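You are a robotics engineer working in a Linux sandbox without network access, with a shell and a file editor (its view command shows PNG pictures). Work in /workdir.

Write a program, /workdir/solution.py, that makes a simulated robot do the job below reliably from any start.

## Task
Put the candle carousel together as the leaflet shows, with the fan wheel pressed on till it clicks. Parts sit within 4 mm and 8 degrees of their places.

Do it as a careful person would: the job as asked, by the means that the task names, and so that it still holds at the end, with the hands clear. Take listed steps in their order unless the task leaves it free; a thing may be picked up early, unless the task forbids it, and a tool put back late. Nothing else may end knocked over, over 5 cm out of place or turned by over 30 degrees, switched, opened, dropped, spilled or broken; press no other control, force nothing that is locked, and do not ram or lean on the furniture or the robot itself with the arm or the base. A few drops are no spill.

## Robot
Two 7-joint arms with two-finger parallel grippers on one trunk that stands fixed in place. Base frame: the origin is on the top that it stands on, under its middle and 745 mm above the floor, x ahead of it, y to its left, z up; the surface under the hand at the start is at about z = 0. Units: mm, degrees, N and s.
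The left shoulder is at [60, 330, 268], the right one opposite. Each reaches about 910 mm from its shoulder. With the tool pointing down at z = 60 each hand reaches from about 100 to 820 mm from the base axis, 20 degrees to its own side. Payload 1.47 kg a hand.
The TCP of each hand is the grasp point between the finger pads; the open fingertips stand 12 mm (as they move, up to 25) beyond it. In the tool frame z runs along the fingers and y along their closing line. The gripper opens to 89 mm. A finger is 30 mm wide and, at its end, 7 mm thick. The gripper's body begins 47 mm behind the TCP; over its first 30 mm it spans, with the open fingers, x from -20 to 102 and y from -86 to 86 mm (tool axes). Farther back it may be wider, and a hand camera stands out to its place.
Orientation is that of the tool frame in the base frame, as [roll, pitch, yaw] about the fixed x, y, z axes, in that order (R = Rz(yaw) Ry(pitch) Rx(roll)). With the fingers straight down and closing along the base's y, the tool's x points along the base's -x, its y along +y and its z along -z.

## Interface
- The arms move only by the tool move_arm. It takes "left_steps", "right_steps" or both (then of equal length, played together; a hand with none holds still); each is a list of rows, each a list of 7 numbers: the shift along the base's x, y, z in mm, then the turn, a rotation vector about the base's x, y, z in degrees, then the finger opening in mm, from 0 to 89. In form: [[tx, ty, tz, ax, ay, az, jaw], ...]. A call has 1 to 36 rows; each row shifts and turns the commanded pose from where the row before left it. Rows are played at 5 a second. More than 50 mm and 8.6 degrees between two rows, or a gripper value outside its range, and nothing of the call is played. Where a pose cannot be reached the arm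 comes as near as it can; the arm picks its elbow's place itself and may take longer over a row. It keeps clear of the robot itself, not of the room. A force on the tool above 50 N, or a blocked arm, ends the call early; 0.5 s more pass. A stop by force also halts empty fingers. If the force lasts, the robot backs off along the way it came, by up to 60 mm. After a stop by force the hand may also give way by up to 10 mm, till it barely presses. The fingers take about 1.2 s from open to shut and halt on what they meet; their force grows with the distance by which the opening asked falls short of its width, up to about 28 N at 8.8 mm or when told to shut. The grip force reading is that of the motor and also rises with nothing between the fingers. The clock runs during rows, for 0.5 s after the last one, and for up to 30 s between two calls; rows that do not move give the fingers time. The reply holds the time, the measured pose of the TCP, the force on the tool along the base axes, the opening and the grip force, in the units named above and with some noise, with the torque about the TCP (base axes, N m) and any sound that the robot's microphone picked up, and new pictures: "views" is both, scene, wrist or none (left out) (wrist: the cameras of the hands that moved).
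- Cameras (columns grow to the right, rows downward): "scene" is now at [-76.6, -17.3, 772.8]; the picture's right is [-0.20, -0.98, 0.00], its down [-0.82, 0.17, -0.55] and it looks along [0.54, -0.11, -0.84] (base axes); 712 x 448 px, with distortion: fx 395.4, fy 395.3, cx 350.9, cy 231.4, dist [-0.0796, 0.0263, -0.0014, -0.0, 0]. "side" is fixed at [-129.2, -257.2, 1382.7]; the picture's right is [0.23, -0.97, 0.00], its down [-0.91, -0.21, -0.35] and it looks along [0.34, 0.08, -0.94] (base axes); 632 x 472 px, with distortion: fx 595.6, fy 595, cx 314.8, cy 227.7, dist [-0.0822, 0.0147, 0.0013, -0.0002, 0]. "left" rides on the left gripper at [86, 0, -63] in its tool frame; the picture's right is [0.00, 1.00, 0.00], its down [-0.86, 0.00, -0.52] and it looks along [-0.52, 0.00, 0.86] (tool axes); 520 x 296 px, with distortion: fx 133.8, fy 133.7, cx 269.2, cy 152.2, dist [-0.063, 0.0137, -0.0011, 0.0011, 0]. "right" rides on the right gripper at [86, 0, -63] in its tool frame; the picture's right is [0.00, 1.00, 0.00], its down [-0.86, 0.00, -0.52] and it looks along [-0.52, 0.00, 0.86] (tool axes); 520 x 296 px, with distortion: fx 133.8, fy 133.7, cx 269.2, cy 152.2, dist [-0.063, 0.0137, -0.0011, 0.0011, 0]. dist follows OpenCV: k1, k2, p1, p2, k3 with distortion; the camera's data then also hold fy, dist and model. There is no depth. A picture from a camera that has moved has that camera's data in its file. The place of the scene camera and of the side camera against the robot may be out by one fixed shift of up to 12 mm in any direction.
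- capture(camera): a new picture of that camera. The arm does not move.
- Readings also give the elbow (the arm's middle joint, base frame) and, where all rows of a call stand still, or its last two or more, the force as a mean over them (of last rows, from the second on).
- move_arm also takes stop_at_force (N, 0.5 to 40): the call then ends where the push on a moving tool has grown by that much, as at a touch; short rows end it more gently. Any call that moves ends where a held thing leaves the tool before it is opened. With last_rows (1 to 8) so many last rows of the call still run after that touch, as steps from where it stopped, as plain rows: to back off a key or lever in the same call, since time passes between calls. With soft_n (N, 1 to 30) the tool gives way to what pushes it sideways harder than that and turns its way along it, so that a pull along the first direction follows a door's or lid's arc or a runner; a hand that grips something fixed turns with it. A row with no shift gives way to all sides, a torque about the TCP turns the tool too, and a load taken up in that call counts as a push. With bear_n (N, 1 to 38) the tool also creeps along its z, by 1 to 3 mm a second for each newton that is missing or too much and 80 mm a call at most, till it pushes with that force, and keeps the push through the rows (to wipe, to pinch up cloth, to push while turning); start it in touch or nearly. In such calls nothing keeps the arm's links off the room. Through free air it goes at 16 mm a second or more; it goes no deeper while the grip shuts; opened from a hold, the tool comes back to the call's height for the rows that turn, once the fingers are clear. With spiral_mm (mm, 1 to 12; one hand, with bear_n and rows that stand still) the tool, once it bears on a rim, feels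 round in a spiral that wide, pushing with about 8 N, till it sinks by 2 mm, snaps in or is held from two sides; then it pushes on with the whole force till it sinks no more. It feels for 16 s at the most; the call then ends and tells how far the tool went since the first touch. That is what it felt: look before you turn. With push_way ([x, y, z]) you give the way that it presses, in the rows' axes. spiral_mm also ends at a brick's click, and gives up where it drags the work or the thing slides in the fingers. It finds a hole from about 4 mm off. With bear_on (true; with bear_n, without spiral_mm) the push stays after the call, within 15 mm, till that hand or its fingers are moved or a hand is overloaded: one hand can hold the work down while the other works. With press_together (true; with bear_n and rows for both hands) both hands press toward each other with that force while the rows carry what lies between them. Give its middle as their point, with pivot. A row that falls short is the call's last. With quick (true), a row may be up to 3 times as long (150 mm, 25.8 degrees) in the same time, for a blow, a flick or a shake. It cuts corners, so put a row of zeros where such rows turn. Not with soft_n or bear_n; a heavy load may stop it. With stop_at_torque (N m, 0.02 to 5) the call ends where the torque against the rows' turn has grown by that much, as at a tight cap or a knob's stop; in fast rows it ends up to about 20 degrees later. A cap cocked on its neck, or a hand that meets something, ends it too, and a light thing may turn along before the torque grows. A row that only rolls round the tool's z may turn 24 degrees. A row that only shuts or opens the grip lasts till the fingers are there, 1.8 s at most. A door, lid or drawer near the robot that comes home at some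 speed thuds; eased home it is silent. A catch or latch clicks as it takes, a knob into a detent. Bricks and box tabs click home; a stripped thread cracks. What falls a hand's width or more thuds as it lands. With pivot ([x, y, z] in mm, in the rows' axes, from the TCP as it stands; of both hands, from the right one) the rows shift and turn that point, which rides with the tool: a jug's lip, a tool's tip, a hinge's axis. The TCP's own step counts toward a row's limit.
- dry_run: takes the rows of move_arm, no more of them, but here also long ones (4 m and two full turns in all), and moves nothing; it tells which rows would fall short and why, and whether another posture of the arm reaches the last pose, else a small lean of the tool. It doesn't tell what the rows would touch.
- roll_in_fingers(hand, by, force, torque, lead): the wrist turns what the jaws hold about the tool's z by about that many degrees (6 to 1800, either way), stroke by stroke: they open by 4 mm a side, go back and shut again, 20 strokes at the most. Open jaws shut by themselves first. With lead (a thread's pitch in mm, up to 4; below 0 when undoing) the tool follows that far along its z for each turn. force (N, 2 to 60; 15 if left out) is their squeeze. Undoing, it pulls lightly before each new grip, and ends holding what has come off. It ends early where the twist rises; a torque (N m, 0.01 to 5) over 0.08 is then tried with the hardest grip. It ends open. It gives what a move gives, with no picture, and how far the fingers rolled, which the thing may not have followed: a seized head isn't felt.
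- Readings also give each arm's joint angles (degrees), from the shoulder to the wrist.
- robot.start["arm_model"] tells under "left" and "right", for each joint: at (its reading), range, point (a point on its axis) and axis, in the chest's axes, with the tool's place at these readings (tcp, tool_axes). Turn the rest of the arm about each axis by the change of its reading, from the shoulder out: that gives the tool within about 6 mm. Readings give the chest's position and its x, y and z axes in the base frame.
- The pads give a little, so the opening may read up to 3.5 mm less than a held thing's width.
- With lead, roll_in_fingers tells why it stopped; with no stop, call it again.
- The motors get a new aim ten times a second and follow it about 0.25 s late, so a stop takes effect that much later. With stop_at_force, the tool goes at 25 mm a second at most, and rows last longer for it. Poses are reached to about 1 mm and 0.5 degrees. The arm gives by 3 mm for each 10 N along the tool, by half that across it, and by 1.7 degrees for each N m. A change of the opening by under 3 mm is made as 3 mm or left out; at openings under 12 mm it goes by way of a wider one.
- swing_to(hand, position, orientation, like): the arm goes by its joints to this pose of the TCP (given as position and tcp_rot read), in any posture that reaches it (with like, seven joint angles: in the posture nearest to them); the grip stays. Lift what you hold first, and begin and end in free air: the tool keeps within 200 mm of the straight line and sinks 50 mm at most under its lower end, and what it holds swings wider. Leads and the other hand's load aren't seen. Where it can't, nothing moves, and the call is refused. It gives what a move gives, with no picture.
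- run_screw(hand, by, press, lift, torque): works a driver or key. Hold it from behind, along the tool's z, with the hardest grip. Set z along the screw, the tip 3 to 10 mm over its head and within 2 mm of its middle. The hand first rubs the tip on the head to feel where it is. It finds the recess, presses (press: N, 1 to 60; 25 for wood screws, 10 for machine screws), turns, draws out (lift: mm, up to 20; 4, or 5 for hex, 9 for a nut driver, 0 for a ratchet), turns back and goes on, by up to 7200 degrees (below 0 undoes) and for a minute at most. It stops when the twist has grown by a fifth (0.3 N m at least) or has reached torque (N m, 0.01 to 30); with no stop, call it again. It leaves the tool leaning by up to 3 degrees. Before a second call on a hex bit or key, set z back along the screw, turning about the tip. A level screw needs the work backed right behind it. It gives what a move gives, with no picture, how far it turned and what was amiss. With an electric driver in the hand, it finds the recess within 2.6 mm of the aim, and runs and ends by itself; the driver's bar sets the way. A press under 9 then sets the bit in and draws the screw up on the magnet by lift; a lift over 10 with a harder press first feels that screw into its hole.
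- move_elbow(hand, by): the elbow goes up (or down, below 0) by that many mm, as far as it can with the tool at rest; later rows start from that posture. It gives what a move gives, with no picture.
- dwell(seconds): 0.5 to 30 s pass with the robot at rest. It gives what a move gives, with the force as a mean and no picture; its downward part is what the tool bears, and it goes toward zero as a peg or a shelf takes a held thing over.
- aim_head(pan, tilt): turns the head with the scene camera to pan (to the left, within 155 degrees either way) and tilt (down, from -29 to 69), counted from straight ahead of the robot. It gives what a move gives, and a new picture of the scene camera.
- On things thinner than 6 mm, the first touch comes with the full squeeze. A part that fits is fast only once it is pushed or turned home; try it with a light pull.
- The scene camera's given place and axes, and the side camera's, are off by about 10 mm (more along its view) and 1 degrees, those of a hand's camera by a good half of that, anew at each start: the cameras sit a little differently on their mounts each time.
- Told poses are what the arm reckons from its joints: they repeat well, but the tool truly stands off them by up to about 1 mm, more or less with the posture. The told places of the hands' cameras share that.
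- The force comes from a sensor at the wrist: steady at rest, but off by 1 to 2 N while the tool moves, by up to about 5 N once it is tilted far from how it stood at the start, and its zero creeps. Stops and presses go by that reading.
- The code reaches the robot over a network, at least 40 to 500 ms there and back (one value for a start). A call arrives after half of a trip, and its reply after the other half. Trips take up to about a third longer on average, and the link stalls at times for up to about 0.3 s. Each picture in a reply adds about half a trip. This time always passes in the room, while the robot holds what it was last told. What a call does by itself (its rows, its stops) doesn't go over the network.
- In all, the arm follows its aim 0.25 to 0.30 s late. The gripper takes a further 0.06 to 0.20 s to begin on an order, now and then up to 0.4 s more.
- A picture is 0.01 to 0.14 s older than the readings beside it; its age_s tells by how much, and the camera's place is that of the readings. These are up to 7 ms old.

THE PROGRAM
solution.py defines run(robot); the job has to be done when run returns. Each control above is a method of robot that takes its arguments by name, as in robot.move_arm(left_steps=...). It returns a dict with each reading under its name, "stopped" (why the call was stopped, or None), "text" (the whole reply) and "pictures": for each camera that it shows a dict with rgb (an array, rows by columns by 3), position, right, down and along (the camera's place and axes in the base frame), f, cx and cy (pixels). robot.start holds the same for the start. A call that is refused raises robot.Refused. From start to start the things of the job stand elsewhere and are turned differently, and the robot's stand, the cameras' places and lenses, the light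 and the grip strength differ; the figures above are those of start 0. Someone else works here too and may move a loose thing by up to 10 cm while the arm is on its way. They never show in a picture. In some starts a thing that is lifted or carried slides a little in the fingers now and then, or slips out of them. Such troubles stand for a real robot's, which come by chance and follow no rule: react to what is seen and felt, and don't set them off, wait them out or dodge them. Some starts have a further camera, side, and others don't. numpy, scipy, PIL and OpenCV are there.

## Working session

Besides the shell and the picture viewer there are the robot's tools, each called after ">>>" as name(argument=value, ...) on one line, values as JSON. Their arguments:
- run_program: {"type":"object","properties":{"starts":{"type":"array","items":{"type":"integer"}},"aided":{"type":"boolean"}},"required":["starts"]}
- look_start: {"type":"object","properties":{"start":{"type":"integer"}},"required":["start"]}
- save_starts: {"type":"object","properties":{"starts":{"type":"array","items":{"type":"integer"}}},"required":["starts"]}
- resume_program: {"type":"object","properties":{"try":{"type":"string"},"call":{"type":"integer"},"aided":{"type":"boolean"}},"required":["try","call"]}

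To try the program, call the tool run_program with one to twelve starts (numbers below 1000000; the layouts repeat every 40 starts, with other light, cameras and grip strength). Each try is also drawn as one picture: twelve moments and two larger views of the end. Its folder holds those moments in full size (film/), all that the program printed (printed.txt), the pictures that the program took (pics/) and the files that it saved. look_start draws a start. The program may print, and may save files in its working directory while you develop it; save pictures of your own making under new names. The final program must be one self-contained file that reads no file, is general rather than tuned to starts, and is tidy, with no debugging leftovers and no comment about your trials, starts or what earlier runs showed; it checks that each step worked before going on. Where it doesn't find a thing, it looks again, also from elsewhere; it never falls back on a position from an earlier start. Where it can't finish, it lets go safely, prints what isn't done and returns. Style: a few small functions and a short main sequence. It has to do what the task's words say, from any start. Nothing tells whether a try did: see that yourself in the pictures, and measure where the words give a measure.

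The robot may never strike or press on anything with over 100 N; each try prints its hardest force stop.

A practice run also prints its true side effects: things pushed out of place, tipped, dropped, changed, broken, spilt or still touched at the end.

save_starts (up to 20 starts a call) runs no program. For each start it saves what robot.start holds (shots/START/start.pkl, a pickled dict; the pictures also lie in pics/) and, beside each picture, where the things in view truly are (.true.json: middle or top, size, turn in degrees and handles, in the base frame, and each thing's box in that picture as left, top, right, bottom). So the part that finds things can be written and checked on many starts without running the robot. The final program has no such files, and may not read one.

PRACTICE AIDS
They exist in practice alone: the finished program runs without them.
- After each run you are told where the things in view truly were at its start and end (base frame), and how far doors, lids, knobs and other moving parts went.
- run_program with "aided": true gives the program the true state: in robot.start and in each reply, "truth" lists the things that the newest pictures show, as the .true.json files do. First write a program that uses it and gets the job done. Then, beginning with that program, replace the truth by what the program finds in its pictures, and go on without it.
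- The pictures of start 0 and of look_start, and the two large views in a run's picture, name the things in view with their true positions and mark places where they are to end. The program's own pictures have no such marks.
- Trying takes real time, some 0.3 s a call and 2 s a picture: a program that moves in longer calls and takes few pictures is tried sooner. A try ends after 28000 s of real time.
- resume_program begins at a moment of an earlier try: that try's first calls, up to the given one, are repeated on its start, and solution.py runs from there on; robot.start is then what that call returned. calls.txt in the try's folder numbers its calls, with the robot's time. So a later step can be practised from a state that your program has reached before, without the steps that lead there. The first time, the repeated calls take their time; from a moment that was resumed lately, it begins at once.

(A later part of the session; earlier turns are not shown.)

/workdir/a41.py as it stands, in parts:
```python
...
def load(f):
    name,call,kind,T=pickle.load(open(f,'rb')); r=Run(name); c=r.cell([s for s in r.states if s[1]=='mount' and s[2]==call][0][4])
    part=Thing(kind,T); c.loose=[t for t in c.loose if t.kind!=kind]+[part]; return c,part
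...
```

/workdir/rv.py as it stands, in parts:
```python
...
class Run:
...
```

```bash
cd /workdir; cat src/p4_cell.py
```

```text
# ---------------------------------------------------------------- the cell, and moving about in it

class Cell:
    """The two arms and what is known of the things around them."""

    def __init__(self, robot):
        self.robot = robot
        self.arms = left, right = Arm(robot, 'left'), Arm(robot, 'right')
        left.other, right.other = right, left
        self.fixed, self.built, self.loose = [Thing('robot', np.eye(4))], [], []
        self.table = None
        self.set_walls(670, 490, -660)

    def set_walls(self, far, left, right):
        self.low, self.high = np.array([-900., right, -6]), np.array([far, left, 2000.])
        self.arms[0].wall, self.arms[1].wall = left, right

    def things(self, but=None):
        held = [arm.held for arm in self.arms if arm.held]
        return [thing for thing in self.fixed + self.built + self.loose if thing is not but and thing not in held]

    def middle(self):
        return (self.low[1] + self.high[1]) / 2

    def over_table(self, height):
        """Two corners of the box in which parts may lie."""
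        return (20, self.low[1], 0), (*self.high[:2], height)

    def part(self, kind):
        return next(thing for thing in self.built + self.fixed if thing.kind == kind)

    def holder(self):
        return next((arm for arm in self.arms if arm.held), None)

    def nearer_arm(self, point):
        return self.arms[int(point[1] < self.middle())]

    def parking(self, arm):
        tool = pose((270, self.middle() + arm.sign * min(430, self.high[1] - self.middle() - 140), 400)) @ pointing_down(0)
        return tool, arm.reach(tool[None])[0][0]

    def room(self, arm, but=None, parked=True):
        """The room for an arm, with the other arm parked or else as it stands."""
        posture = self.parking(arm.other)[1] if parked else arm.other.joints
        points = np.concatenate([arm.other.body(posture)] + [thing.points() for thing in self.things(but)])
        return Room(points, self.low, self.high, posture)

    def views(self, pictures, but=None):
        """The pictures, with all else that is known to be in them."""
        things = self.things(but) + [arm.held for arm in self.arms if arm.held not in (None, but)]
        return [View(picture, things + [picture.arm.other.hand()], self.table) for picture in pictures]


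class Room:
    """Points to keep clear of, within walls, and the other arm's posture. Gaps count up to FAR."""
    FAR = 35
    BERTH = 175  # The robot lets no hand come nearer than this to the middle of the other upper arm.

    def __init__(self, points, low=-np.inf, high=np.inf, posture=None):
        self.columns, self.low, self.high, self.posture = np.ascontiguousarray(points.T, np.float32), low, high, posture
        self.tree = cKDTree(points, balanced_tree=False)

    def wall_gap(self, points):
        return np.minimum(points - self.low, self.high - points).min((-1, -2))

    def gap(self, points, radius=0):
        nearest = self.tree.query(points, distance_upper_bound=self.FAR + radius)[0].min(-1)
        return np.minimum(np.minimum(nearest, self.wall_gap(points)) - radius, self.FAR)

    def hand_gap(self, tools, jaw):
        boxes, corners = hand_boxes(jaw), placed(tools, hand_corners(jaw))
        gaps = np.minimum(self.wall_gap(corners), self.FAR)
        points = within(self.columns, corners, self.FAR)
        middles, halves = np.float32([boxes.mean(2).T, np.ptp(boxes, axis=2).T / 2])[..., None]
        for k in np.flatnonzero(gaps > 0):
            tool = np.float32(tools[k, :3])
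            near = within(tool[:, :3].T @ (points - tool[:, 3:]), np.swapaxes(boxes, 1, 2), gaps[k])
            beyond = np.maximum(abs(near[:, None] - middles) - halves, 0) ** 2
            gaps[k] = np.sqrt(sum(beyond).min(initial=gaps[k] ** 2))
        return gaps

    def link_gap(self, arm, joints):
        pairs = zip(arm.marks(joints), arm.other.marks(self.posture[None])[::-1])
        berths = [length(own[:, :, None] - others).min((1, 2)) - self.BERTH for own, others in pairs]
        spine, drift = arm.spine(joints), 3 * (-48 - joints[:, 1]).clip(0, 15)  # A folded arm swings its elbow out by itself.
        return np.min([self.gap(spine, LINK_RADIUS), self.wall_gap(spine) - LINK_RADIUS - drift, *berths], 0)

    def arm_gap(self, arm, tools, joints):
        return np.minimum(self.hand_gap(tools, arm.width), self.link_gap(arm, joints))

    def load_gap(self, arm, tools):
        """The gap of the hand together with what it holds."""
        gaps = self.hand_gap(tools, arm.width)
        if arm.held:
            gaps = np.minimum(gaps, self.gap(placed(tools @ inverse(arm.grip.tool), arm.held.shape.skin[::5])))
        return gaps


def within(columns, corners, margin):
    """Of some points, given as columns, those inside the box around the corners."""
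    corners = np.float32(corners).reshape(-1, 3, 1)
    return columns.compress(((columns > corners.min(0) - margin) & (columns < corners.max(0) + margin)).all(0), 1)


def lowest(arm, tool):
    """The height of the lowest point of the hand and its load."""
    points = hand_corners(arm.width)
    if arm.held:
        points = np.r_[points, local(arm.grip.tool, arm.held.shape.corners)]
    return placed(tool, points)[:, 2].min()


class Router:
    """Finds an arm's way to a goal: a straight move into the open, one or more swings, and a straight move in."""

    def __init__(self, cell, arm, goal, joints):
        self.arm, self.room, self.ends = arm, cell.room(arm, parked=False), ((arm.tool, arm.joints), (goal, joints))
        self.link_margin = min(*self.room.link_gap(arm, np.array([arm.joints, joints])) - 8, 10)
        self.inside = np.array([320, cell.middle() + 150 * arm.sign, 0])

    def way_out(self, end, posture, level, pull):
        """A pose in the open, at least this high, that a free straight line joins with the given one; and its posture."""
        arm, room = self.arm, self.room
        margin = min(room.load_gap(arm, end[None])[0] - 2, 8)
        for aside in np.r_[np.outer((0, -70, -150), end[:3, 2]), ring(80, 0, range(0, 360, 60))[:, :3, 3]]:
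            top = shifted(end, aside + pull * (self.inside - end[:3, 3] * FLAT))
            top = raised(top, max(0, level - lowest(arm, top)))
            leg = np.linspace(end, top, int(apart(end, top) / 12) + 2)
            if room.load_gap(arm, top[None])[0] > 25 and all(room.load_gap(arm, tool[None])[0] > margin for tool in leg):
                joints, strain = arm.follow(top[None], posture[None], 12)
                if np.isfinite(strain[0]) and room.link_gap(arm, np.linspace(posture, joints[0], 4)).min() > self.link_margin:
                    return top, joints[0]
        return None

    def can_swing(self, first, last):
        distance = apart(*self.arm.chain(np.array([first, last]))[0])
        swing = np.linspace(first, last, int(max(distance / 25, abs(last - first).max() / 10)) + 2)
        return (self.room.link_gap(self.arm, swing).min() > self.link_margin
                and self.room.load_gap(self.arm, self.arm.chain(swing)[0]).min() > 25)

    def roundabout(self, exits, entries):
        """The way with the fewest swings through some random postures in the open."""
        places = self.inside + CHANCE.uniform((-190, -300, 220), (220, 300, 560), (70, 3))
        joints, strain = self.arm.reach(pose(places) @ pointing_down(*CHANCE.uniform((-110, -20), (110, 20), (70, 2)).T))
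        stops, ways = joints[strain < 20], [(top, [posture]) for top, posture in exits]
        for top, postures in ways:
            for _, last in entries:
                if self.can_swing(postures[-1], last):
                    return top, postures[1:] + [last]
            reached = np.array([self.can_swing(postures[-1], stop) for stop in stops], bool)
            ways += [(top, postures + [stop]) for stop in stops[reached]]
            stops = stops[~reached]
        return None

    def way(self, detour):
        """The pose that ends the first straight move and the postures to swing to, as low and direct as can be."""
        exits, entries = [], []
        for level, pull in itertools.product(range(100, 400, 55), (0, .3, .6)[detour:]):
            out, back = (self.way_out(end, posture, level, pull) for end, posture in self.ends)
            if out and back and self.can_swing(out[1], back[1]):
                return out[0], [back[1]]
            exits += [out] * bool(out)
            entries += [back] * bool(back)
        return entries and self.roundabout(exits[::-2], entries[::-4])


def travel(cell, arm, goal, joints):
    """Bring a hand to a pose without touching anything. Where the robot balks, a wider way is tried."""
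    arm.goal, joints = goal, arm.follow(goal[None], joints[None], 12)[0][0]
    if cell.room(arm).load_gap(arm, goal[None])[0] <= 0:
        raise NoWay(f'the goal of the {arm.side} hand is not free')
    for detour in range(3):
        way = Router(cell, arm, goal, joints).way(detour)
        if way and not (arm.cross(way[0]) and all(map(arm.swing, way[1]))):
            continue
        if way and arm.cross(goal):
            return
        break
    raise NoWay(f'no free way for the {arm.side} hand')


def park(cell, arm):
    """Take an arm out of the way. If the other arm hems it in, that one goes first."""
    tool, joints = cell.parking(arm)
    if apart(arm.tool, tool) > 20:
        try:
            travel(cell, arm, tool, joints)
        except NoWay:
            travel(cell, arm.other, *cell.parking(arm.other))
            travel(cell, arm, tool, joints)


def unfold(cell, arm):
    """From the start to the parking place, by rows: the wrist unwinds and the elbow comes up."""
    arm.glide(shifted(arm.tool, (-40, 0, 360 - arm.tool[2, 3])))
    unwound = arm.chain(arm.joints[None] * [1, 1, 1, 1, 1, 1, .2])[0][0]
    arm.glide(shifted(unwound, cell.parking(arm)[0][:3, 3] - unwound[:3, 3]))
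    arm.read(cell.robot.move_elbow(hand=arm.side, by=150))


def go(cell, arm, goal, joints=None):
    """Travel to a pose, with the other arm out of the way."""
    park(cell, arm.other)
    travel(cell, arm, goal, arm.reach(goal[None])[0][0] if joints is None else joints)
```

```bash
cd /workdir; export OMP_NUM_THREADS=1; cat src/p3_arm.py; cat > a48.py <<'E'
from rv import *
r=Run('046_start259')
for c in r.calls[:8]:
    print(c[1],c[2],{k:(np.round(v,1).tolist() if k.endswith('steps') else v) for k,v in c[3].items()} if isinstance(c[3],dict) else c[3])
    for a in c[4]: print('   ',np.round(a[0],1),np.round(a[1]),np.round(a[2]))
    print('   ',c[5],c[6])
E
python a48.py; grep -l leant runs/04[3-6]_*/trace.txt
```

```text
# ---------------------------------------------------------------- arms

LINK_RADIUS = 60
BALL = LINK_RADIUS * unit(CHANCE.normal(size=(60, 3)))


class Arm:
    """One arm: its readings, its kinematics and its plain moves."""

    def __init__(self, robot, side):
        self.robot, self.side = robot, side
        self.sign = 1 if side == 'left' else -1
        model = robot.start['arm_model'][side]
        chest = np.eye(4)
        chest[:3] = np.c_[np.transpose(robot.start['chest axes']), robot.start['chest position']]
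        self.zero = np.array(model['at'], float)
        self.limits = np.array(model['range'], float).T
        self.limits[0, [1, 5]] = -80, 5  # The elbow stays high and the wrist never flips.
        self.pivots = placed(chest, np.array(model['point'], float))
        self.axes = unit(np.array(model['axis'], float) @ chest[:3, :3].T)
        self.flange = np.eye(4)
        self.flange[:3] = np.c_[np.transpose(model['tool_axes']), model['tcp']]
        self.flange = chest @ self.flange
        self.mount_error = np.eye(4)
        self.table_colour = self.wall = self.other = self.held = self.grip = None
        self.jaw, self.clicks, self.setbacks = 89., 0, []
        self.read(robot.start)
        self.goal = self.tool

    def read(self, reply, aim=np.eye(4)):
        """Take in a reply. The hand's aim is steadier than its reading, so moves start from it where the two agree."""
        self.tool = pose(reply[self.side + '_position'])
        self.tool[:3, :3] = Rotation.from_euler('xyz', reply[self.side + '_tcp_rot'], degrees=True).as_matrix()
        self.aim = aim if length(step_between(aim, self.tool)) < 1.3 and not reply['stopped'] else self.tool
        self.force = np.array(reply[self.side + '_wrist_force'], float)
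        self.width = reply[self.side + '_gripper_width']
        self.joints = np.array(reply[self.side + '_joint angles'], float)
        self.clicks += any(sound in reply['text'].partition('heard')[2] for sound in ('snap', 'click'))
        if self.held:
            self.held.pose = self.tool @ inverse(self.grip.tool)
            if self.width < max(self.grip.width - 5, self.grip.width / 3) or 'left the tool' in str(reply['stopped']):
                part, self.held = self.held, None
                part.pose = raised(part.pose, -part.points()[:, 2].min())
                raise Trouble(f'the {part.kind} slipped out')
        return reply

    def hold(self, part, where):
        """Take note that the hand holds a part, which has this pose now."""
        self.held, part.pose = part, where
        self.grip = self.grip._replace(tool=inverse(where) @ self.tool)

    def chain(self, joints):
        """Tool poses, joint places and joint axes for a stack of joint angles."""
        frame, places, axes = np.tile(np.eye(4), (len(joints), 1, 1)), [], []
        turns = pose(rotvec=(joints - self.zero).T[..., None] * self.axes[:, None])
        for pivot, axis, joint in zip(self.pivots, self.axes, turns):
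            places.append(placed(frame, pivot[None])[:, 0])
            axes.append(frame[:, :3, :3] @ axis)
            frame = frame @ shifted(joint, pivot - joint[:, :3, :3] @ pivot)
        return frame @ self.flange, np.stack(places, 1), np.stack(axes, 1)

    def spine(self, joints):
        """Points along the middle of the links, from the elbow to the wrist."""
        tools, places, axes = self.chain(joints)
        elbow, wrist, along = places[:, 3], places[:, 4], axes[:, 4]
        bend = wrist + ((elbow - wrist) * along).sum(1, keepdims=True) * along
        housing = elbow - 45 * axes[:, 3], elbow + 45 * axes[:, 3]
        return np.stack([places[:, 2], *housing, *np.linspace(bend, wrist, 9), backed(tools, 235)[:, :3, 3]], 1)

    def marks(self, joints):
        """Points along the upper arm, and points on the hand, for a stack of joint angles."""
        tools, places, _ = self.chain(joints)
        upper = np.linspace(places[:, 0], places[:, 2], 5, axis=1)
        hand = placed(tools, np.array([(0, 0, 0), (0, 0, -120), (0, 0, -235), (75, 0, -80)]))
        return np.concatenate([upper, upper[:, :1] - 80 * UP], 1), np.concatenate([hand, places[:, 4:5]], 1)

    def hand(self):
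        return Thing('hand', self.tool, shape=hand_shape(round(self.width)))

    def body(self, joints):
        """Points all over the arm in this posture; as it stands, with its load."""
        if joints is self.joints:
            load = [thing.points() for thing in (self.hand(), self.held) if thing]
        else:
            load = [placed(self.chain(joints[None])[0][0], hand_shape(89).skin)]
        spine = self.spine(joints[None])[0]
        spine = np.r_[spine, np.linspace(self.pivots[0], spine[0], 6)]
        return np.concatenate([*(spine[:, None] + BALL), *load])

    def follow(self, goals, joints, rounds=25):
        """Joint angles for the goals, from these on, and how strained each posture is. The elbow shuns the wall."""
        weights = np.array([1, 1, 1, 5, 5, 5, .2])
        for _ in range(rounds):
            tools, places, axes = self.chain(joints)
            beyond = (self.sign * (places[:, 2, 1:2] - self.wall) + LINK_RADIUS + 50).clip(0)
            error = np.c_[step_between(tools, goals), -self.sign * beyond] * weights
            levers = np.radians(np.cross(axes, tools[:, None, :3, 3] - places))
            elbow = np.radians(np.cross(axes, places[:, 2:3] - places))[..., 1] * (np.arange(7) < 2) * (beyond > 0)
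            jacobian = np.dstack([levers, axes, elbow]) * weights
            tight = joints - np.clip(joints, self.limits[0] + 25, self.limits[1] - 25)
            stiffness = .2 + (tight / 15) ** 2
            pull = jacobian @ error[..., None] - (stiffness * tight / 3 + .1 * joints * (np.arange(7) == 2))[..., None]
            change = np.linalg.solve(jacobian @ np.swapaxes(jacobian, 1, 2) + stiffness[..., None] * np.eye(7), pull)[..., 0]
            change *= 25 / np.maximum(25, abs(change).max(1, keepdims=True))
            joints = np.clip(joints + change, self.limits[0] + 6, self.limits[1] - 6)
        wrist = (abs(joints[:, 4]) - 80).clip(0) / 4 + (45 - joints[:, 5]).clip(0) + abs(joints[:, 6]) / 50
        strain = length(tight) + .5 * abs(joints[:, 2]) + wrist
        return joints, np.where(length(error[:, :6]) < 4, strain, np.inf)

    def reach(self, goals):
        """The least strained elbow-up posture for each goal, and its strain."""
        heading = bearing(backed(goals, 150)[:, :3, 3] - self.pivots[0])
        twist = (bearing(goals[:, :3, 1]) - heading + 270) % 360 - 180
        seeds = np.array([[0, -10, 0, 120, roll, bend, 0] for roll, bend in ((0, 60), (70, 55), (-70, 55))])
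        seeds = seeds[:, None] + self.sign * (np.outer(-heading, np.eye(7)[0]) + np.outer(.9 * twist, np.eye(7)[6]))
        joints, strain = self.follow(np.tile(goals, (3, 1, 1)), seeds.reshape(-1, 7))
        best = strain.reshape(3, -1).argmin(0) * len(goals) + np.arange(len(goals))
        return joints[best], strain[best]

    def play(self, steps, **options):
        rows = [[*map(float, step), float(self.jaw)] for step in steps]
        try:
            reply = self.robot.move_arm(**{self.side + '_steps': rows}, **options)
        except self.robot.Refused as refusal:
            raise Trouble(f'the robot refused a move: {refusal}') from refusal
        return self.read(reply, functools.reduce(nudged, np.array(steps), self.aim))

    def glide(self, goal, pace=35, **options):
        """Move along a straight line. Returns why the move was stopped, if it was."""
        step = step_between(self.aim, goal)
        count = int(max(length(step[:3]) / pace, length(step[3:]) / 8)) + 1
        for first in range(0, count, 36):
            stopped = self.play([step / count] * min(36, count - first), **options)['stopped']
            if stopped:
                return stopped
        return None

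    def approach(self, goal):
        """Move slowly to a pose close by that has to be reached."""
        for _ in range(2):
            if not self.glide(goal, pace=12) and apart(self.tool, goal) < 1.3:
                return
        if apart(self.tool, goal) > 2.5:
            raise Trouble(f'the {self.side} hand did not get to its place')

    def arrived(self, goal, stopped):
        if stopped:
            raise Trouble(f'the {self.side} hand was held up: {stopped}')
        return length(step_between(self.tool, goal)) < 5

    def cross(self, goal):
        """Move along a straight line that is taken to be free. Returns whether the robot went all the way."""
        return self.arrived(goal, length(step_between(self.tool, goal)) > 3 and self.glide(goal))

    def swing(self, joints):
        """Move by the joints, in short stretches so that the way is the planned one. Returns whether that worked."""
        for posture in np.linspace(self.joints, joints, int(abs(joints - self.joints)[:6].max() / 50) + 2)[1:]:
            way = self.chain(np.linspace(self.joints, posture, int(abs(posture - self.joints).sum() / 16) + 2))[0]
            angles = Rotation.from_matrix((way[-1] @ turn('x', .02))[:3, :3]).as_euler('xyz', degrees=True)
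            try:
                reply = self.robot.swing_to(hand=self.side, position=way[-1, :3, 3].tolist(),
                                            orientation=angles.tolist(), like=posture.tolist())
                arrived = self.arrived(way[-1], self.read(reply, way[-1])['stopped'])
            except self.robot.Refused:
                arrived = all(map(self.cross, way[1:]))
            if not arrived:
                return False
        return True

    def rest(self, **options):
        return self.play(np.zeros((2, 6)), **options)

    def set_jaw(self, jaw):
        if jaw != self.jaw:
            self.jaw = jaw
            self.play(np.zeros((3, 6)))

    def picture(self):
        return Picture(self.rest(views='wrist')['pictures'][self.side], self)
1 move_arm {'left_steps': [[-20.0, 0.0, 19.2, 0.0, 0.0, 0.0, 89.0], [-20.0, 0.0, 19.2, 0.0, 0.0, 0.0, 89.0]]}
    [-35.5  51.4 120.2 103.5 -44.2 103.7 -95.4] [351.  28. 360.] [ 180.    0. -180.]
    [-59.1 -26.7  41.3 126.9  17.8  74.6 154.1] [ 434. -395.  280.] [-180.   -0. -180.]
    None []
2 move_arm {'left_steps': [[-8.0, 31.7, 4.0, -0.0, -0.0, 7.6, 89.0], [-8.0, 31.7, 4.0, -0.0, -0.0, 7.6, 89.0], [-8.0, 31.7, 4.0, -0.0, -0.0, 7.6, 89.0], [-8.0, 31.7, 4.0, -0.0, -0.0, 7.6, 89.0], [-8.0, 31.7, 4.0, -0.0, -0.0, 7.6, 89.0], [-8.0, 31.7, 4.0, -0.0, -0.0, 7.6, 89.0], [-8.0, 31.7, 4.0, -0.0, -0.0, 7.6, 89.0], [-8.0, 31.7, 4.0, -0.0, -0.0, 7.6, 89.0], [-8.0, 31.7, 4.0, -0.0, -0.0, 7.6, 89.0], [-8.0, 31.7, 4.0, -0.0, -0.0, 7.6, 89.0]]}
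    [-66.2  60.4 141.2 119.1 -35.9 110.9 -63.1] [308. 176. 381.] [ 180.    0. -141.]
    [-59.1 -26.6  41.3 126.7  17.8  74.7 154.2] [ 434. -394.  281.] [-180.   -0. -180.]
    stopped in row 7 (left hand): the arm was blocked (upper arm on something outside); the commanded pose is now the measured one ['the left upper arm leant on something, up to 301 N']
3 move_elbow {'hand': 'left', 'by': 150}
    [-126.3   36.3  166.1  122.7   -8.5   92.9  -99. ] [308. 176. 380.] [ 180.    0. -141.]
    [-59.1 -26.6  41.3 126.7  17.8  74.7 154.2] [ 434. -394.  281.] [-180.   -0. -180.]
    None []
4 move_arm {'right_steps': [[-13.3, 0.0, 26.5, 0.0, 0.0, 0.0, 89.0], [-13.3, 0.0, 26.5, 0.0, 0.0, 0.0, 89.0], [-13.3, 0.0, 26.5, 0.0, 0.0, 0.0, 89.0]]}
    [-126.2   36.4  166.   122.7   -8.5   92.9  -98.9] [308. 176. 381.] [ 180.    0. -141.]
    [-57.2 -33.5  32.6 119.7  17.3  89.3 150.8] [ 394. -395.  361.] [-180.    0. -180.]
    None []
5 move_arm {'right_steps': [[-7.7, -7.5, 2.4, -0.0, 0.0, 7.5, 89.0], [-7.7, -7.5, 2.4, -0.0, 0.0, 7.5, 89.0], [-7.7, -7.5, 2.4, -0.0, 0.0, 7.5, 89.0], [-7.7, -7.5, 2.4, -0.0, 0.0, 7.5, 89.0], [-7.7, -7.5, 2.4, -0.0, 0.0, 7.5, 89.0], [-7.7, -7.5, 2.4, -0.0, 0.0, 7.5, 89.0], [-7.7, -7.5, 2.4, -0.0, 0.0, 7.5, 89.0], [-7.7, -7.5, 2.4, -0.0, 0.0, 7.5, 89.0], [-7.7, -7.5, 2.4, -0.0, 0.0, 7.5, 89.0], [-7.7, -7.5, 2.4, -0.0, 0.0, 7.5, 89.0], [-7.7, -7.5, 2.4, -0.0, 0.0, 7.5, 89.0], [-7.7, -7.5, 2.4, -0.0, 0.0, 7.5, 89.0], [-7.7, -7.5, 2.4, -0.0, 0.0, 7.5, 89.0], [-7.7, -7.5, 2.4, -0.0, 0.0, 7.5, 89.0], [-7.7, -7.5, 2.4, -0.0, 0.0, 7.5, 89.0], [-7.7, -7.5, 2.4, -0.0, 0.0, 7.5, 89.0]]}
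    [-126.1   36.4  166.   122.7   -8.5   92.9  -98.9] [308. 176. 381.] [ 180.    0. -141.]
    [-30.9 -36.6  -6.5 120.7  -3.6  95.3  23.1] [ 271. -514.  399.] [-180.   -0.  -60.]
    None []
6 move_elbow {'hand': 'right', 'by': 150}
    [-126.1   36.4  166.   122.7   -8.5   92.9  -98.9] [308. 176. 381.] [ 180.    0. -141.]
    [-31.  -36.6  -6.4 120.7  -3.6  95.3  23.3] [ 271. -514.  399.] [-180.   -0.  -60.]
    None []
7 swing_to {'hand': 'right', 'position': [270.0000067254761, -514.9999923638322, 399.9999999976989], 'orientation': [-179.9800016818156, 1.4812054722073008e-06, -6.320398263004301e-07], 'like': [-41.37896648350029, -35.914869176921385, -0.0008451285843840819, 120.32426596716074, -0.0076411509718399, 95.59135230936911, -41.382869487318416]}
    [-126.1   36.4  166.   122.7   -8.5   92.9  -98.9] [308. 176. 381.] [ 180.    0. -141.]
    [-40.2 -36.   -0.7 120.4  -0.5  95.5 -40.9] [ 270. -515.  400.] [180.   0.   0.]
    None []
8 swing_to {'hand': 'right', 'position': [270.0000067254761, -514.9999923638322, 399.9999999976989], 'orientation': [-179.9800016818156, 1.4812054722073008e-06, -6.320398263004301e-07], 'like': [-41.37896648350029, -35.914869176921385, -0.0008451285843840819, 120.32426596716074, -0.0076411509718399, 95.59135230936911, -41.382869487318416]}
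    [-126.1   36.4  166.   122.7   -8.5   92.9  -98.9] [308. 176. 381.] [ 180.    0. -141.]
    [-40.1 -36.   -0.8 120.4  -0.5  95.5 -40.8] [ 270. -515.  400.] [180.  -0.   0.]
    None []
runs/043_start234/trace.txt
runs/046_start259/trace.txt
```

View /workdir/runs/046_start259/film.png

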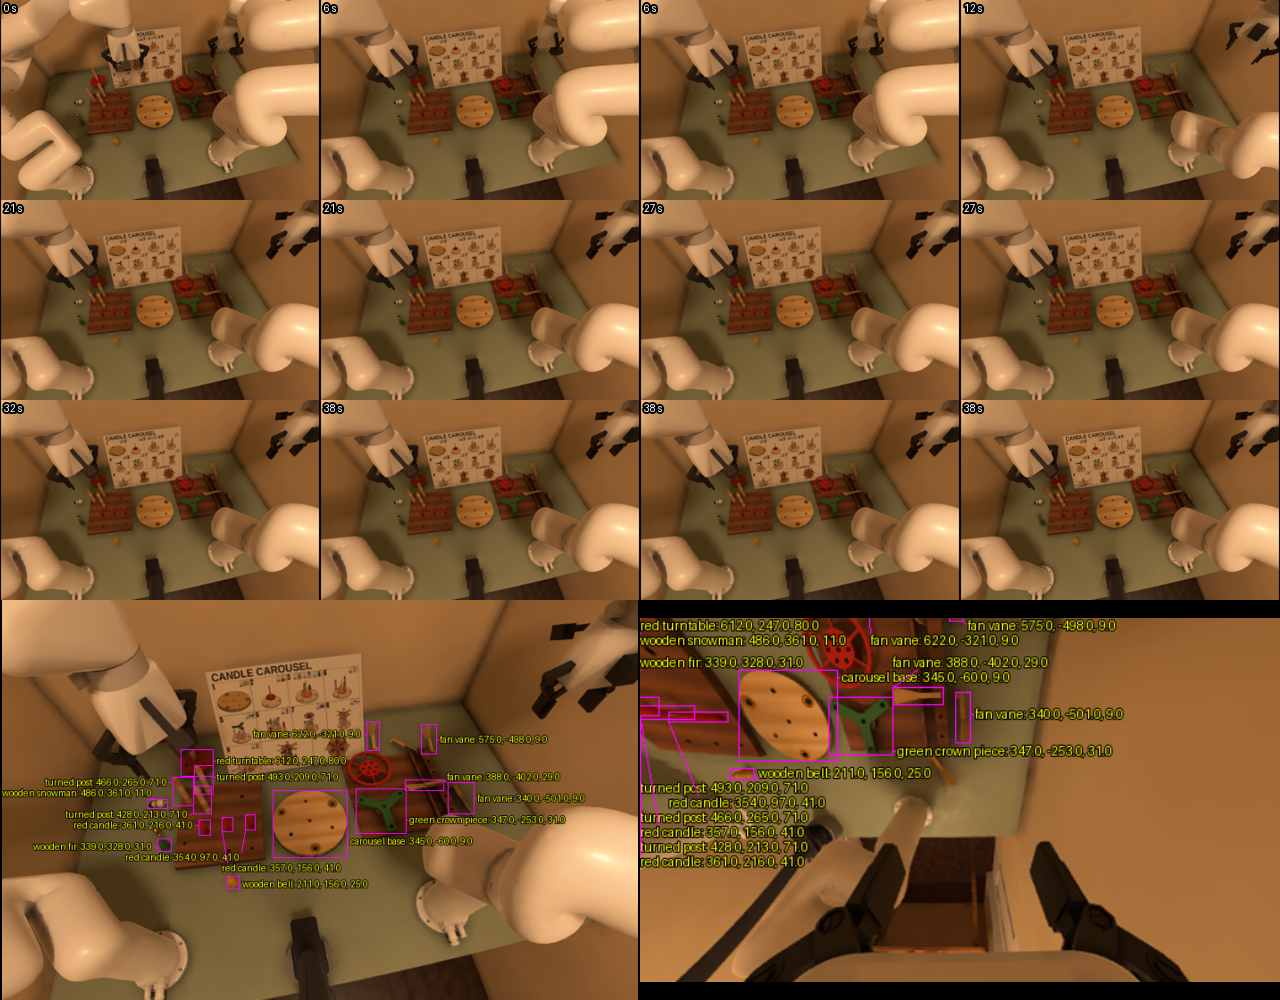

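```bash
cd /workdir; export OMP_NUM_THREADS=1; cat rv.py | head -60; cat fake.py; ls shots | tr '\n' ' '; cat > a49.py <<'E'
import pickle,glob,numpy as np
np.set_printoptions(linewidth=200,suppress=True)
for n in sorted(int(x.split('/')[1]) for x in glob.glob('shots/*/start.pkl')):
    s=pickle.load(open(f'shots/{n}/start.pkl','rb'))
    print(n,np.round(s['left_joint angles']),np.round(s['left_position']),np.round(s['left_elbow']),'|',np.round(s['right_joint angles']),np.round(s['right_position']),np.round(s['right_elbow']))
E
python a49.py
```

```text
# offline view of a development run
from fake import *
_src=open('/workdir/src/x_dev.py').read(); exec(_src[_src.index('def snap'):_src.index('class Proxy')])
class Run:
    def __init__(s,name):
        s.name=name; s.n=int(name.split('start')[1]); s.pics={}; s.states=[]; s.calls=[]; f=open(f'/workdir/runs/{name}/data.pkl','rb')
        try:
            while 1:
                r=pickle.load(f)
                if r[0]=='pic': s.pics[r[1]]=r
                elif r[0]=='call': s.calls.append(r)
                else: s.states.append(r)
        except (EOFError,pickle.UnpicklingError): pass
        s.robot=Fake(s.n%40)
    def cell(s,st): c=Cell(s.robot); restore(c,st); return c
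    def state(s,call,name=None): return s.cell([r for r in s.states if r[2]==call and name in(None,r[1])][0][4])
    def pic(s,k,cell=None):
        _,_,call,side,d,png,st,truth=s.pics[k]; c=s.cell(st); a=c.arms[side=='right']
        p=Picture(dict(d,rgb=cv2.imdecode(png,1)),a); p.truth=truth; p.n=k
        if cell: p.arm=cell.arms[side=='right']
        return c,p
def draw(c,p,things,size=400,pad=12,box=None,lines=True,gain=None,views=None):
    px=np.concatenate([p.project(placed(t.pose,t.shape.corners))[0] for t in things]) if box is None else np.array(box)
    lo=np.maximum(px.min(0)-pad,0).astype(int); hi=np.minimum(px.max(0)+pad,p.size).astype(int)
    if (hi-lo).min()<5: return np.zeros((10,10,3),np.uint8)
    sc=size/(hi-lo).max(); im=p.rgb[lo[1]:hi[1],lo[0]:hi[0],::-1].astype(float); gain=gain or 235/np.percentile(im,99.5)
    im=cv2.resize((255*(im*gain/255).clip(0,1)**.8).astype(np.uint8),None,fx=sc,fy=sc,interpolation=cv2.INTER_CUBIC)
    for t in things if lines else ():
        own=[x for x in c.things()+[a.held for a in c.arms if a.held] if x.kind==t.kind and apart(x.pose,t.pose)<15]
        o=c.views([p],t if t in own or not own else own[0])[0].outline(t.shape,t.pose)
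        if o is None: continue
        for uv in o[1]: cv2.circle(im,tuple(((uv-lo+.5)*sc-.5).round().astype(int).tolist()),0 if sc<4.5 else 1,(255,255,0),-1)
    im=im[::-1,::-1].copy(); cv2.putText(im,str(p.n),(3,14),0,.5,(255,255,255)); return im
def tile(ims,cols,out='/workdir/v/m.png'):
    h=max(i.shape[0] for i in ims);w=max(i.shape[1] for i in ims)
    rows=-(-len(ims)//cols);M=np.zeros((rows*h,cols*w,3),np.uint8)
    for k,i in enumerate(ims): M[k//cols*h:k//cols*h+i.shape[0],k%cols*w:k%cols*w+i.shape[1]]=i
    cv2.imwrite(out,M)
def plan_view(c,extra=(),scale=.55,arms=True):
    im=np.full((int(900*scale),int(1500*scale),3),255,np.uint8)
    def px(P): return np.c_[(750-P[:,1])*scale,(800-P[:,0])*scale].astype(int)
    def dots(P,col):
        q=px(P); ok=(q>=0).all(1)&(q[:,0]<im.shape[1])&(q[:,1]<im.shape[0]); im[q[ok,1],q[ok,0]]=col
    cv2.rectangle(im,tuple(px(c.high[None])[0].tolist()),tuple(px(c.low[None])[0].tolist()),(0,0,0))
    for t in c.fixed: dots(t.points(),(170,170,170))
    for t in c.built: dots(t.points(),(0,150,0))
    for t in c.loose: dots(t.points(),(0,0,255))
    for a in c.arms if arms else (): dots(a.body(a.joints),(255,100,0))
    for P in extra: dots(P,(255,0,255))
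    return im
# offline planning helpers
import pickle,time,sys,os
exec(''.join(open('/workdir/src/'+f).read() for f in sorted(os.listdir('/workdir/src')) if f[0]=='p'))
np.set_printoptions(suppress=True,precision=1,linewidth=170)
def ypr(T): return np.r_[T[:3,3],Rotation.from_matrix(T[:3,:3]).as_euler('xyz',degrees=True)]
def tilt(T): return np.degrees(np.arccos(np.clip(T[2,2],-1,1)))
class Fake:
    class Refused(Exception): pass
    def __init__(s,n): s.start=pickle.load(open(f'/workdir/shots/{n}/start.pkl','rb'))
def fake_cell(n):
    things,table=pickle.load(open(f'/workdir/v/th{n}.pkl','rb')); c=Cell(Fake(n)); things=[Thing(t.kind,t.pose,t.sure) for t in things]
    c.table=table; c.set_walls(*table.max(0)[:2],table[:,1].min())
    c.fixed=[t for t in things if t.kind in('robot','rack','tray','leaflet','stand')]; c.built=[t for t in things if t.kind=='base']; c.loose=[t for t in things if t.kind in KIT]
    return c
def gdesc(g):
    z=g.tool[:3,2]; tip=placed(g.tool,np.array([[0,0,tip_reach(g.width)]]))[0]
    return 'c%.1f w%.0f tip%s z%s x%s'%(g.cost,g.width,tip.round().astype(int),z.round(1),g.tool[:3,0].round(1))
class Kin(Fake):
    """teleporting robot"""
    def __init__(s,n):
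        super().__init__(n); s.st=dict(s.start); s.arms={k:Arm(s,k) for k in('left','right')}; s.calls=0; s.arms['left'].wall=2000; s.arms['right'].wall=-2000
    def put(s,side,q,w=None):
        a=s.arms[side]; T=a.chain(q[None])[0][0]; s.calls+=1
        s.st.update({side+'_position':T[:3,3],side+'_tcp_rot':Rotation.from_matrix(T[:3,:3]).as_euler('xyz',degrees=True),side+'_joint angles':q,'stopped':None})
        if w is not None: s.st[side+'_gripper_width']=w
        a.read(s.st); return dict(s.st)
    def move_arm(s,**k):
        side='left' if 'left_steps' in k else 'right'; a=s.arms[side]; T=a.tool; q=a.joints
        for r in k[side+'_steps']: T=nudged(T,np.array(r[:6])); q=a.follow(T[None],q[None],4)[0][0]
        return s.put(side,q,r[6])
    def swing_to(s,hand,position,orientation,like): return s.put(hand,np.array(like))
0 1 10 11 12 13 14 15 16 17 18 19 2 20 21 22 23 24 25 26 27 28 29 3 30 31 32 33 34 35 36 37 38 39 4 5 6 7 8 9 0 [  26.    7.   13.   94.   -2.   79. -141.] [462.  13. 317.] [131. 282. 553.] | [-57. -36.  34. 133.  20.  79. 148.] [ 384. -402.  289.] [   9. -198.  530.]
1 [  32.   17.   14.   97.   -4.   66. -133.] [459. -58. 219.] [168. 247. 532.] | [-63. -23.  31. 127.  12.  73. 142.] [ 396. -504.  282.] [  51. -254.  556.]
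2 [  52.   -9.  -23.  117.   -4.   72. -149.] [445. 127. 283.] [ 78. 341. 565.] | [  68.  -35.  -51.  129.  -28.   77. -150.] [ 433. -300.  268.] [  45. -478.  526.]
3 [  32.   -7.   -3.  116.   -0.   70. -151.] [448. 116. 277.] [ 77. 322. 565.] | [  77.  -38.  -43.  121.  -25.   88. -139.] [ 401. -232.  337.] [  62. -483.  523.]
4 [  31.    8.    8.   88.   -1.   84. -140.] [463.   8. 346.] [134. 277. 551.] | [-59. -35.  36. 126.  20.  83. 150.] [ 399. -394.  318.] [  19. -201.  533.]
5 [  23.    5.   14.  106.   -1.   69. -142.] [462.  30. 260.] [125. 288. 555.] | [  71.  -55.  -38.  129.  -31.   98. -138.] [ 350. -302.  337.] [  21. -544.  471.]
6 [  43.  -16.   -6.  118.   -2.   79. -142.] [380.  95. 325.] [ 41. 355. 564.] | [  93.  -43.  -55.  116.  -34.   92. -134.] [ 433. -236.  331.] [ 111. -505.  503.]
7 [  27.   10.   14.  101.   -3.   69. -138.] [463.  -9. 250.] [145. 272. 547.] | [-66. -20.  39. 125.  13.  72. 147.] [ 430. -475.  275.] [  64. -259.  557.]
8 [  13.   17.   26.   87.   -7.   78. -142.] [523.  19. 289.] [184. 279. 534.] | [-73. -18.  50. 126.  15.  66. 150.] [ 455. -452.  241.] [  80. -260.  557.]
9 [   8.   23.   31.   86.  -12.   74. -140.] [549.  20. 250.] [213. 282. 519.] | [-65. -24.  37. 125.  14.  75. 146.] [ 418. -467.  290.] [  54. -244.  553.]
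10 [  61.  -20.  -21.  118.   -7.   81. -138.] [376. 111. 336.] [ 50. 386. 560.] | [  85.  -28.  -74.  120.  -28.   71. -157.] [ 501. -323.  240.] [  99. -456.  535.]
11 [  26.    5.   11.   98.   -1.   77. -142.] [462.  27. 309.] [123. 287. 556.] | [-59. -19.  46. 127.  15.  67. 159.] [ 460. -388.  246.] [  60. -258.  557.]
12 [  12.   12.   24.   98.   -5.   71. -143.] [504.  37. 263.] [159. 287. 546.] | [-62. -19.  48. 121.  15.  73. 159.] [ 470. -388.  282.] [  65. -256.  556.]
13 [   5.   24.   33.   85.  -13.   74. -141.] [560.  35. 250.] [217. 288. 517.] | [-93. -74.  45. 125.  48. 113. 126.] [ 376. -328.  321.] [111. -62. 387.]
14 [  24.    5.   14.   92.   -1.   84. -142.] [462.  30. 349.] [124. 288. 556.] | [  70.  -48.  -39.  128.  -28.   93. -140.] [ 367. -282.  330.] [  26. -523.  492.]
15 [  40.  -10.    0.  117.    0.   73. -140.] [388.  54. 293.] [ 62. 328. 566.] | [  71.  -49.  -42.  132.  -30.   89. -138.] [ 370. -278.  305.] [  30. -527.  489.]
16 [  40.   -8.    1.  116.    0.   72. -139.] [390.  44. 289.] [ 68. 323. 566.] | [  77.  -39.  -46.  129.  -27.   81. -138.] [ 401. -230.  288.] [  62. -489.  520.]
17 [  28.   -1.    4.  116.    0.   65. -148.] [455.  84. 240.] [ 99. 305. 562.] | [  71.  -50.  -41.  132.  -30.   90. -138.] [ 367. -282.  309.] [  28. -530.  487.]
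18 [  61.  -20.  -21.  116.   -7.   83. -139.] [375. 113. 346.] [ 50. 387. 560.] | [  71.  -30.  -58.  123.  -26.   76. -156.] [ 465. -320.  272.] [  62. -459.  536.]
19 [  41.   -7.    1.  109.    0.   78. -138.] [390.  36. 326.] [ 71. 320. 565.] | [-50. -36.  26. 129.  15.  85. 151.] [ 370. -402.  329.] [  -9. -213.  533.]
20 [  36.  -10.    4.  109.    1.   81. -141.] [387.  57. 343.] [ 57. 328. 566.] | [-56. -34.  40. 132.  21.  76. 153.] [ 410. -372.  276.] [  17. -205.  535.]
21 [  26.   -0.    6.  115.    0.   65. -148.] [456.  78. 240.] [103. 303. 561.] | [  76.  -40.  -46.  130.  -28.   81. -138.] [ 398. -236.  282.] [  59. -495.  516.]
22 [  40.   -8.    1.  116.    0.   72. -139.] [389.  42. 289.] [ 68. 322. 565.] | [-67. -15.  41. 113.  10.  78. 151.] [ 458. -479.  321.] [  78. -284.  562.]
23 [  32.   -9.    8.  114.    1.   75. -140.] [389.  45. 304.] [ 62. 320. 566.] | [  62.  -37.  -25.  127.  -15.   87. -138.] [ 341. -193.  341.] [  15. -461.  532.]
24 [  43.    3.    5.  105.   -0.   73. -132.] [390. -36. 283.] [105. 281. 558.] | [-61. -28.  24. 121.  11.  85. 139.] [ 363. -498.  348.] [  32. -234.  548.]
25 [  22.    5.   14.  109.   -1.   66. -143.] [462.  36. 238.] [127. 289. 555.] | [-64. -18.  39. 121.  12.  74. 151.] [ 444. -462.  291.] [  66. -266.  559.]
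26 [  26.    2.    8.  111.   -0.   67. -146.] [459.  58. 251.] [111. 297. 559.] | [  70.  -52.  -38.  129.  -29.   95. -140.] [ 357. -295.  332.] [  19. -532.  483.]
27 [  41.   -7.    1.  108.    0.   79. -138.] [390.  35. 327.] [ 71. 319. 565.] | [-67. -28.  51. 120.  22.  79. 156.] [ 457. -359.  301.] [  56. -215.  542.]
28 [  36.  -11.    4.  115.    1.   76. -141.] [387.  58. 309.] [ 56. 329. 566.] | [  63.  -50.  -46.  133.  -34.   87. -148.] [ 385. -342.  283.] [   4. -527.  484.]
29 [  40.  -10.    0.  117.    0.   72. -140.] [388.  53. 287.] [ 63. 328. 566.] | [  70.  -41.  -51.  134.  -31.   77. -145.] [ 412. -290.  252.] [  41. -500.  512.]
30 [  27.   -4.    3.  119.    0.   64. -150.] [452. 102. 240.] [ 89. 312. 564.] | [  76.  -40.  -45.  128.  -27.   83. -138.] [ 397. -239.  299.] [  56. -495.  516.]
31 [  45.  -18.   -8.  122.   -3.   75. -142.] [378. 105. 303.] [ 37. 363. 563.] | [  73.  -43.  -42.  126.  -27.   89. -139.] [ 386. -255.  326.] [  45. -502.  510.]
32 [  29.    2.    6.  110.   -0.   68. -145.] [459.  54. 253.] [113. 295. 559.] | [  80.  -31.  -69.  122.  -30.   73. -156.] [ 488. -340.  245.] [  84. -473.  528.]
33 [  31.   12.   12.   90.   -3.   78. -136.] [462. -28. 302.] [150. 263. 544.] | [-59. -23.  26. 117.  10.  84. 144.] [ 395. -496.  349.] [  43. -258.  556.]
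34 [  40.  -11.   -1.  119.   -0.   72. -141.] [386.  64. 290.] [ 56. 334. 566.] | [  69.  -52.  -39.  131.  -30.   93. -139.] [ 358. -294.  319.] [  18. -535.  480.]
35 [   6.   11.   30.   99.   -6.   71. -143.] [501.  45. 264.] [156. 294. 547.] | [  76.  -38.  -44.  124.  -26.   86. -139.] [ 399. -234.  321.] [  58. -487.  521.]
36 [  21.    0.    6.  110.    0.   69. -154.] [489. 120. 264.] [109. 306. 561.] | [-58. -34.  39. 124.  20.  84. 153.] [ 412. -369.  322.] [  21. -203.  534.]
37 [  28.   -2.    4.  115.    0.   67. -148.] [455.  84. 254.] [ 97. 306. 562.] | [-87. -40.  22. 141.  15.  78. 107.] [ 216. -579.  275.] [  73. -176.  523.]
38 [  28.    9.   13.   98.   -2.   73. -138.] [463.  -6. 276.] [141. 274. 549.] | [-74. -19.  52. 122.  16.  70. 151.] [ 463. -443.  263.] [  82. -257.  556.]
39 [  27.   -4.    3.  116.    0.   69. -150.] [451. 102. 264.] [ 85. 314. 564.] | [  78.  -36.  -44.  121.  -24.   87. -139.] [ 405. -223.  332.] [  65. -476.  527.]
```

>>> save_starts(starts=[259,59,99,139,179,219,299,263,264,265,266,267,268,269,270,271,272,273,274,275])

```text
shots/259: start.pkl, pics/000_scene.true.json, pics/000_right.true.json, pics/000_left.true.json, pics/000_side.true.json
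shots/59: start.pkl, pics/000_scene.true.json, pics/000_right.true.json, pics/000_left.true.json, pics/000_side.true.json
shots/99: start.pkl, pics/000_scene.true.json, pics/000_right.true.json, pics/000_left.true.json, pics/000_side.true.json
shots/139: start.pkl, pics/000_scene.true.json, pics/000_right.true.json, pics/000_left.true.json, pics/000_side.true.json
shots/179: start.pkl, pics/000_scene.true.json, pics/000_right.true.json, pics/000_left.true.json, pics/000_side.true.json
shots/219: start.pkl, pics/000_scene.true.json, pics/000_right.true.json, pics/000_left.true.json, pics/000_side.true.json
shots/299: start.pkl, pics/000_scene.true.json, pics/000_right.true.json, pics/000_left.true.json, pics/000_side.true.json
shots/263: start.pkl, pics/000_scene.true.json, pics/000_right.true.json, pics/000_left.true.json, pics/000_side.true.json
shots/264: start.pkl, pics/000_scene.true.json, pics/000_right.true.json, pics/000_left.true.json, pics/000_side.true.json
shots/265: start.pkl, pics/000_scene.true.json, pics/000_right.true.json, pics/000_left.true.json, pics/000_side.true.json
shots/266: start.pkl, pics/000_scene.true.json, pics/000_right.true.json, pics/000_left.true.json, pics/000_side.true.json
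shots/267: start.pkl, pics/000_scene.true.json, pics/000_right.true.json, pics/000_left.true.json, pics/000_side.true.json
shots/268: start.pkl, pics/000_scene.true.json, pics/000_right.true.json, pics/000_left.true.json, pics/000_side.true.json
shots/269: start.pkl, pics/000_scene.true.json, pics/000_right.true.json, pics/000_left.true.json, pics/000_side.true.json
shots/270: start.pkl, pics/000_scene.true.json, pics/000_right.true.json, pics/000_left.true.json, pics/000_side.true.json
shots/271: start.pkl, pics/000_scene.true.json, pics/000_right.true.json, pics/000_left.true.json, pics/000_side.true.json
shots/272: start.pkl, pics/000_scene.true.json, pics/000_right.true.json, pics/000_left.true.json, pics/000_side.true.json
shots/273: start.pkl, pics/000_scene.true.json, pics/000_right.true.json, pics/000_left.true.json, pics/000_side.true.json
shots/274: start.pkl, pics/000_scene.true.json, pics/000_right.true.json, pics/000_left.true.json, pics/000_side.true.json
shots/275: start.pkl, pics/000_scene.true.json, pics/000_right.true.json, pics/000_left.true.json, pics/000_side.true.json
```

```bash
cd /workdir; export OMP_NUM_THREADS=1; python a49.py | tail -20; cat > a50.py <<'E'
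import pickle,glob,numpy as np
from fake import *
np.set_printoptions(linewidth=200,suppress=True)
for d in sorted(glob.glob('runs/*/data.pkl')):
    f=open(d,'rb'); got=[]
    try:
        for _ in range(12):
            r=pickle.load(f)
            if r[0]=='call': got.append(r)
    except Exception as e: pass
    if got and got[0][1]==1:
        L,R=got[0][4]
        if abs(L[0][2])>35 or abs(R[0][2])>56 or R[0][1]<-55 or R[0][1]>-12: print(d,np.round(L[0]),np.round(R[0]))
E
python a50.py
```

```text
59 [  24.    4.   13.   95.   -1.   81. -143.] [462.  32. 330.] [121. 290. 557.] | [-61. -30.  42. 124.  20.  80. 154.] [ 429. -383.  307.] [  36. -216.  542.]
99 [  30.   13.   14.   96.   -3.   71. -136.] [462. -34. 255.] [155. 261. 541.] | [-54. -40.  28. 131.  18.  86. 148.] [ 357. -398.  326.] [ -11. -190.  521.]
139 [  24.    6.   14.   93.   -1.   82. -142.] [462.  24. 336.] [127. 286. 555.] | [-50. -40.  28. 132.  17.  85. 150.] [ 358. -387.  317.] [ -21. -197.  522.]
179 [  31.   12.   12.   92.   -3.   76. -137.] [463. -27. 292.] [150. 264. 544.] | [-52. -32.  24. 123.  12.  86. 148.] [ 374. -439.  348.] [   7. -229.  543.]
219 [  31.   11.   12.   93.   -2.   76. -137.] [463. -22. 290.] [147. 266. 545.] | [-71. -22.  43. 116.  15.  81. 147.] [ 438. -461.  329.] [  69. -248.  554.]
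259 [-35.  54. 114. 104. -49. 100. -98.] [390.  28. 322.] [273. 419. 456.] | [-59. -27.  41. 127.  18.  75. 154.] [ 434. -395.  281.] [  40. -230.  548.]
263 [  61.  -20.  -22.  120.   -7.   78. -138.] [376. 110. 320.] [ 51. 386. 560.] | [-58. -12.  45. 116.   9.  73. 163.] [ 489. -399.  286.] [  77. -288.  562.]
264 [  45.    5.    4.   93.   -0.   82. -130.] [389. -51. 338.] [111. 273. 556.] | [-58. -33.  22. 125.  12.  87. 140.] [ 347. -477.  348.] [  13. -219.  540.]
265 [  26.   11.   17.   85.   -3.   84. -137.] [462. -18. 340.] [149. 269. 545.] | [  63.  -48.  -45.  133.  -32.   86. -148.] [ 385. -332.  284.] [   6. -521.  490.]
266 [  24.    4.   13.   97.   -1.   79. -143.] [462.  31. 319.] [122. 289. 556.] | [-71. -20.  45. 129.  16.  66. 146.] [ 432. -474.  240.] [  73. -254.  555.]
267 [  24.    4.   13.  106.   -1.   70. -144.] [461.  40. 265.] [120. 291. 557.] | [  74.  -45.  -40.  123.  -27.   94. -139.] [ 379. -266.  349.] [  43. -510.  505.]
268 [  35.  -10.    4.  116.    1.   74. -141.] [388.  57. 301.] [ 57. 328. 566.] | [-74. -21.  50. 124.  17.  70. 148.] [ 451. -456.  263.] [  79. -250.  554.]
269 [  40.  -14.   -2.  111.   -0.   82. -142.] [384.  80. 350.] [ 47. 343. 565.] | [-62. -14.  44. 113.  10.  78. 159.] [ 478. -427.  315.] [  76. -283.  562.]
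270 [  12.    4.   16.  105.   -1.   72. -152.] [501. 101. 276.] [125. 301. 557.] | [  74.  -44.  -41.  124.  -27.   91. -139.] [ 384. -258.  336.] [  45. -506.  508.]
271 [  29.    1.    5.  112.   -0.   68. -146.] [458.  64. 255.] [107. 299. 560.] | [  87.  -46.  -58.  126.  -38.   84. -137.] [ 435. -269.  271.] [  93. -523.  492.]
272 [  12.   10.   22.  107.   -4.   64. -144.] [494.  52. 219.] [151. 291. 549.] | [  76.  -32.  -65.  123.  -30.   74. -156.] [ 477. -337.  254.] [  74. -473.  529.]
273 [  31.   11.   10.   84.   -2.   85. -138.] [462. -14. 347.] [145. 267. 546.] | [-61. -25.  39. 123.  16.  78. 152.] [ 431. -419.  305.] [  45. -237.  550.]
274 [  28.    4.    9.   95.   -0.   82. -144.] [461.  39. 338.] [118. 291. 557.] | [-73. -18.  60. 118.  16.  72. 161.] [ 492. -376.  275.] [  84. -255.  555.]
275 [  32.   -9.    8.  112.    1.   77. -140.] [389.  45. 318.] [ 63. 320. 566.] | [  86.  -48.  -56.  127.  -38.   86. -136.] [ 424. -272.  275.] [  88. -532.  485.]
299 [  15.   25.   25.   81.  -11.   76. -140.] [552.   0. 254.] [217. 265. 512.] | [-56. -35.  36. 133.  20.  77. 150.] [ 393. -397.  280.] [  12. -204.  533.]
runs/035_start87/data.pkl [  23.   -2.   16.   98.    0.   84. -141.] [-61. -12.  44. 120.   9.  69. 159.]
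runs/035_start88/data.pkl [  27.    6.   19.   88.   -2.   86. -134.] [-60. -11.  43. 116.   8.  72. 160.]
runs/037_start213/data.pkl [  42.  -12.    3.  109.    1.   84. -135.] [  72.  -56.  -38.  128.  -31.  100. -137.]
runs/037_start214/data.pkl [   4.   17.   37.   77.  -10.   89. -140.] [-61. -20.  42. 115.  14.  80. 157.]
runs/037_start240/data.pkl [  32.    6.   14.   88.   -2.   86. -134.] [-92. -67.  55. 126.  50. 101. 130.]
runs/041_start226/data.pkl [  34.  -15.    9.  111.    2.   84. -138.] [-92. -68.  55. 128.  51. 101. 129.]
runs/043_start232/data.pkl [  29.   -3.   10.   99.    0.   84. -142.] [  77.  -30.  -68.  118.  -28.   75. -161.]
runs/043_start234/data.pkl [  34.  -14.    9.  110.    2.   84. -137.] [-60. -12.  44. 119.   8.  70. 160.]
runs/043_start235/data.pkl [  45.  -23.   -4.  117.   -2.   85. -139.] [  92.  -46.  -64.  125.  -41.   82. -135.]
runs/043_start239/data.pkl [  30.   -8.    5.  104.    1.   84. -146.] [  78.  -34.  -67.  124.  -33.   73. -154.]
runs/045_start243/data.pkl [  45.  -23.   -4.  118.   -2.   85. -139.] [  70.  -43.  -58.  130.  -36.   79. -151.]
runs/045_start248/data.pkl [  34.  -12.   10.  108.    2.   84. -136.] [-90. -70.  49. 126.  48. 107. 130.]
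runs/046_start252/data.pkl [  34.  -12.   11.  107.    2.   84. -136.] [  70.  -45.  -60.  131.  -39.   79. -152.]
runs/046_start256/data.pkl [  34.  -16.    8.  111.    2.   84. -138.] [  76.  -27.  -67.  118.  -26.   75. -162.]
runs/046_start258/data.pkl [  44.  -21.   -3.  116.   -1.   85. -138.] [  79.  -30.  -66.  124.  -29.   71. -153.]
runs/046_start259/data.pkl [-36.  51. 120. 104. -44. 104. -95.] [-59. -27.  41. 127.  18.  75. 154.]
```

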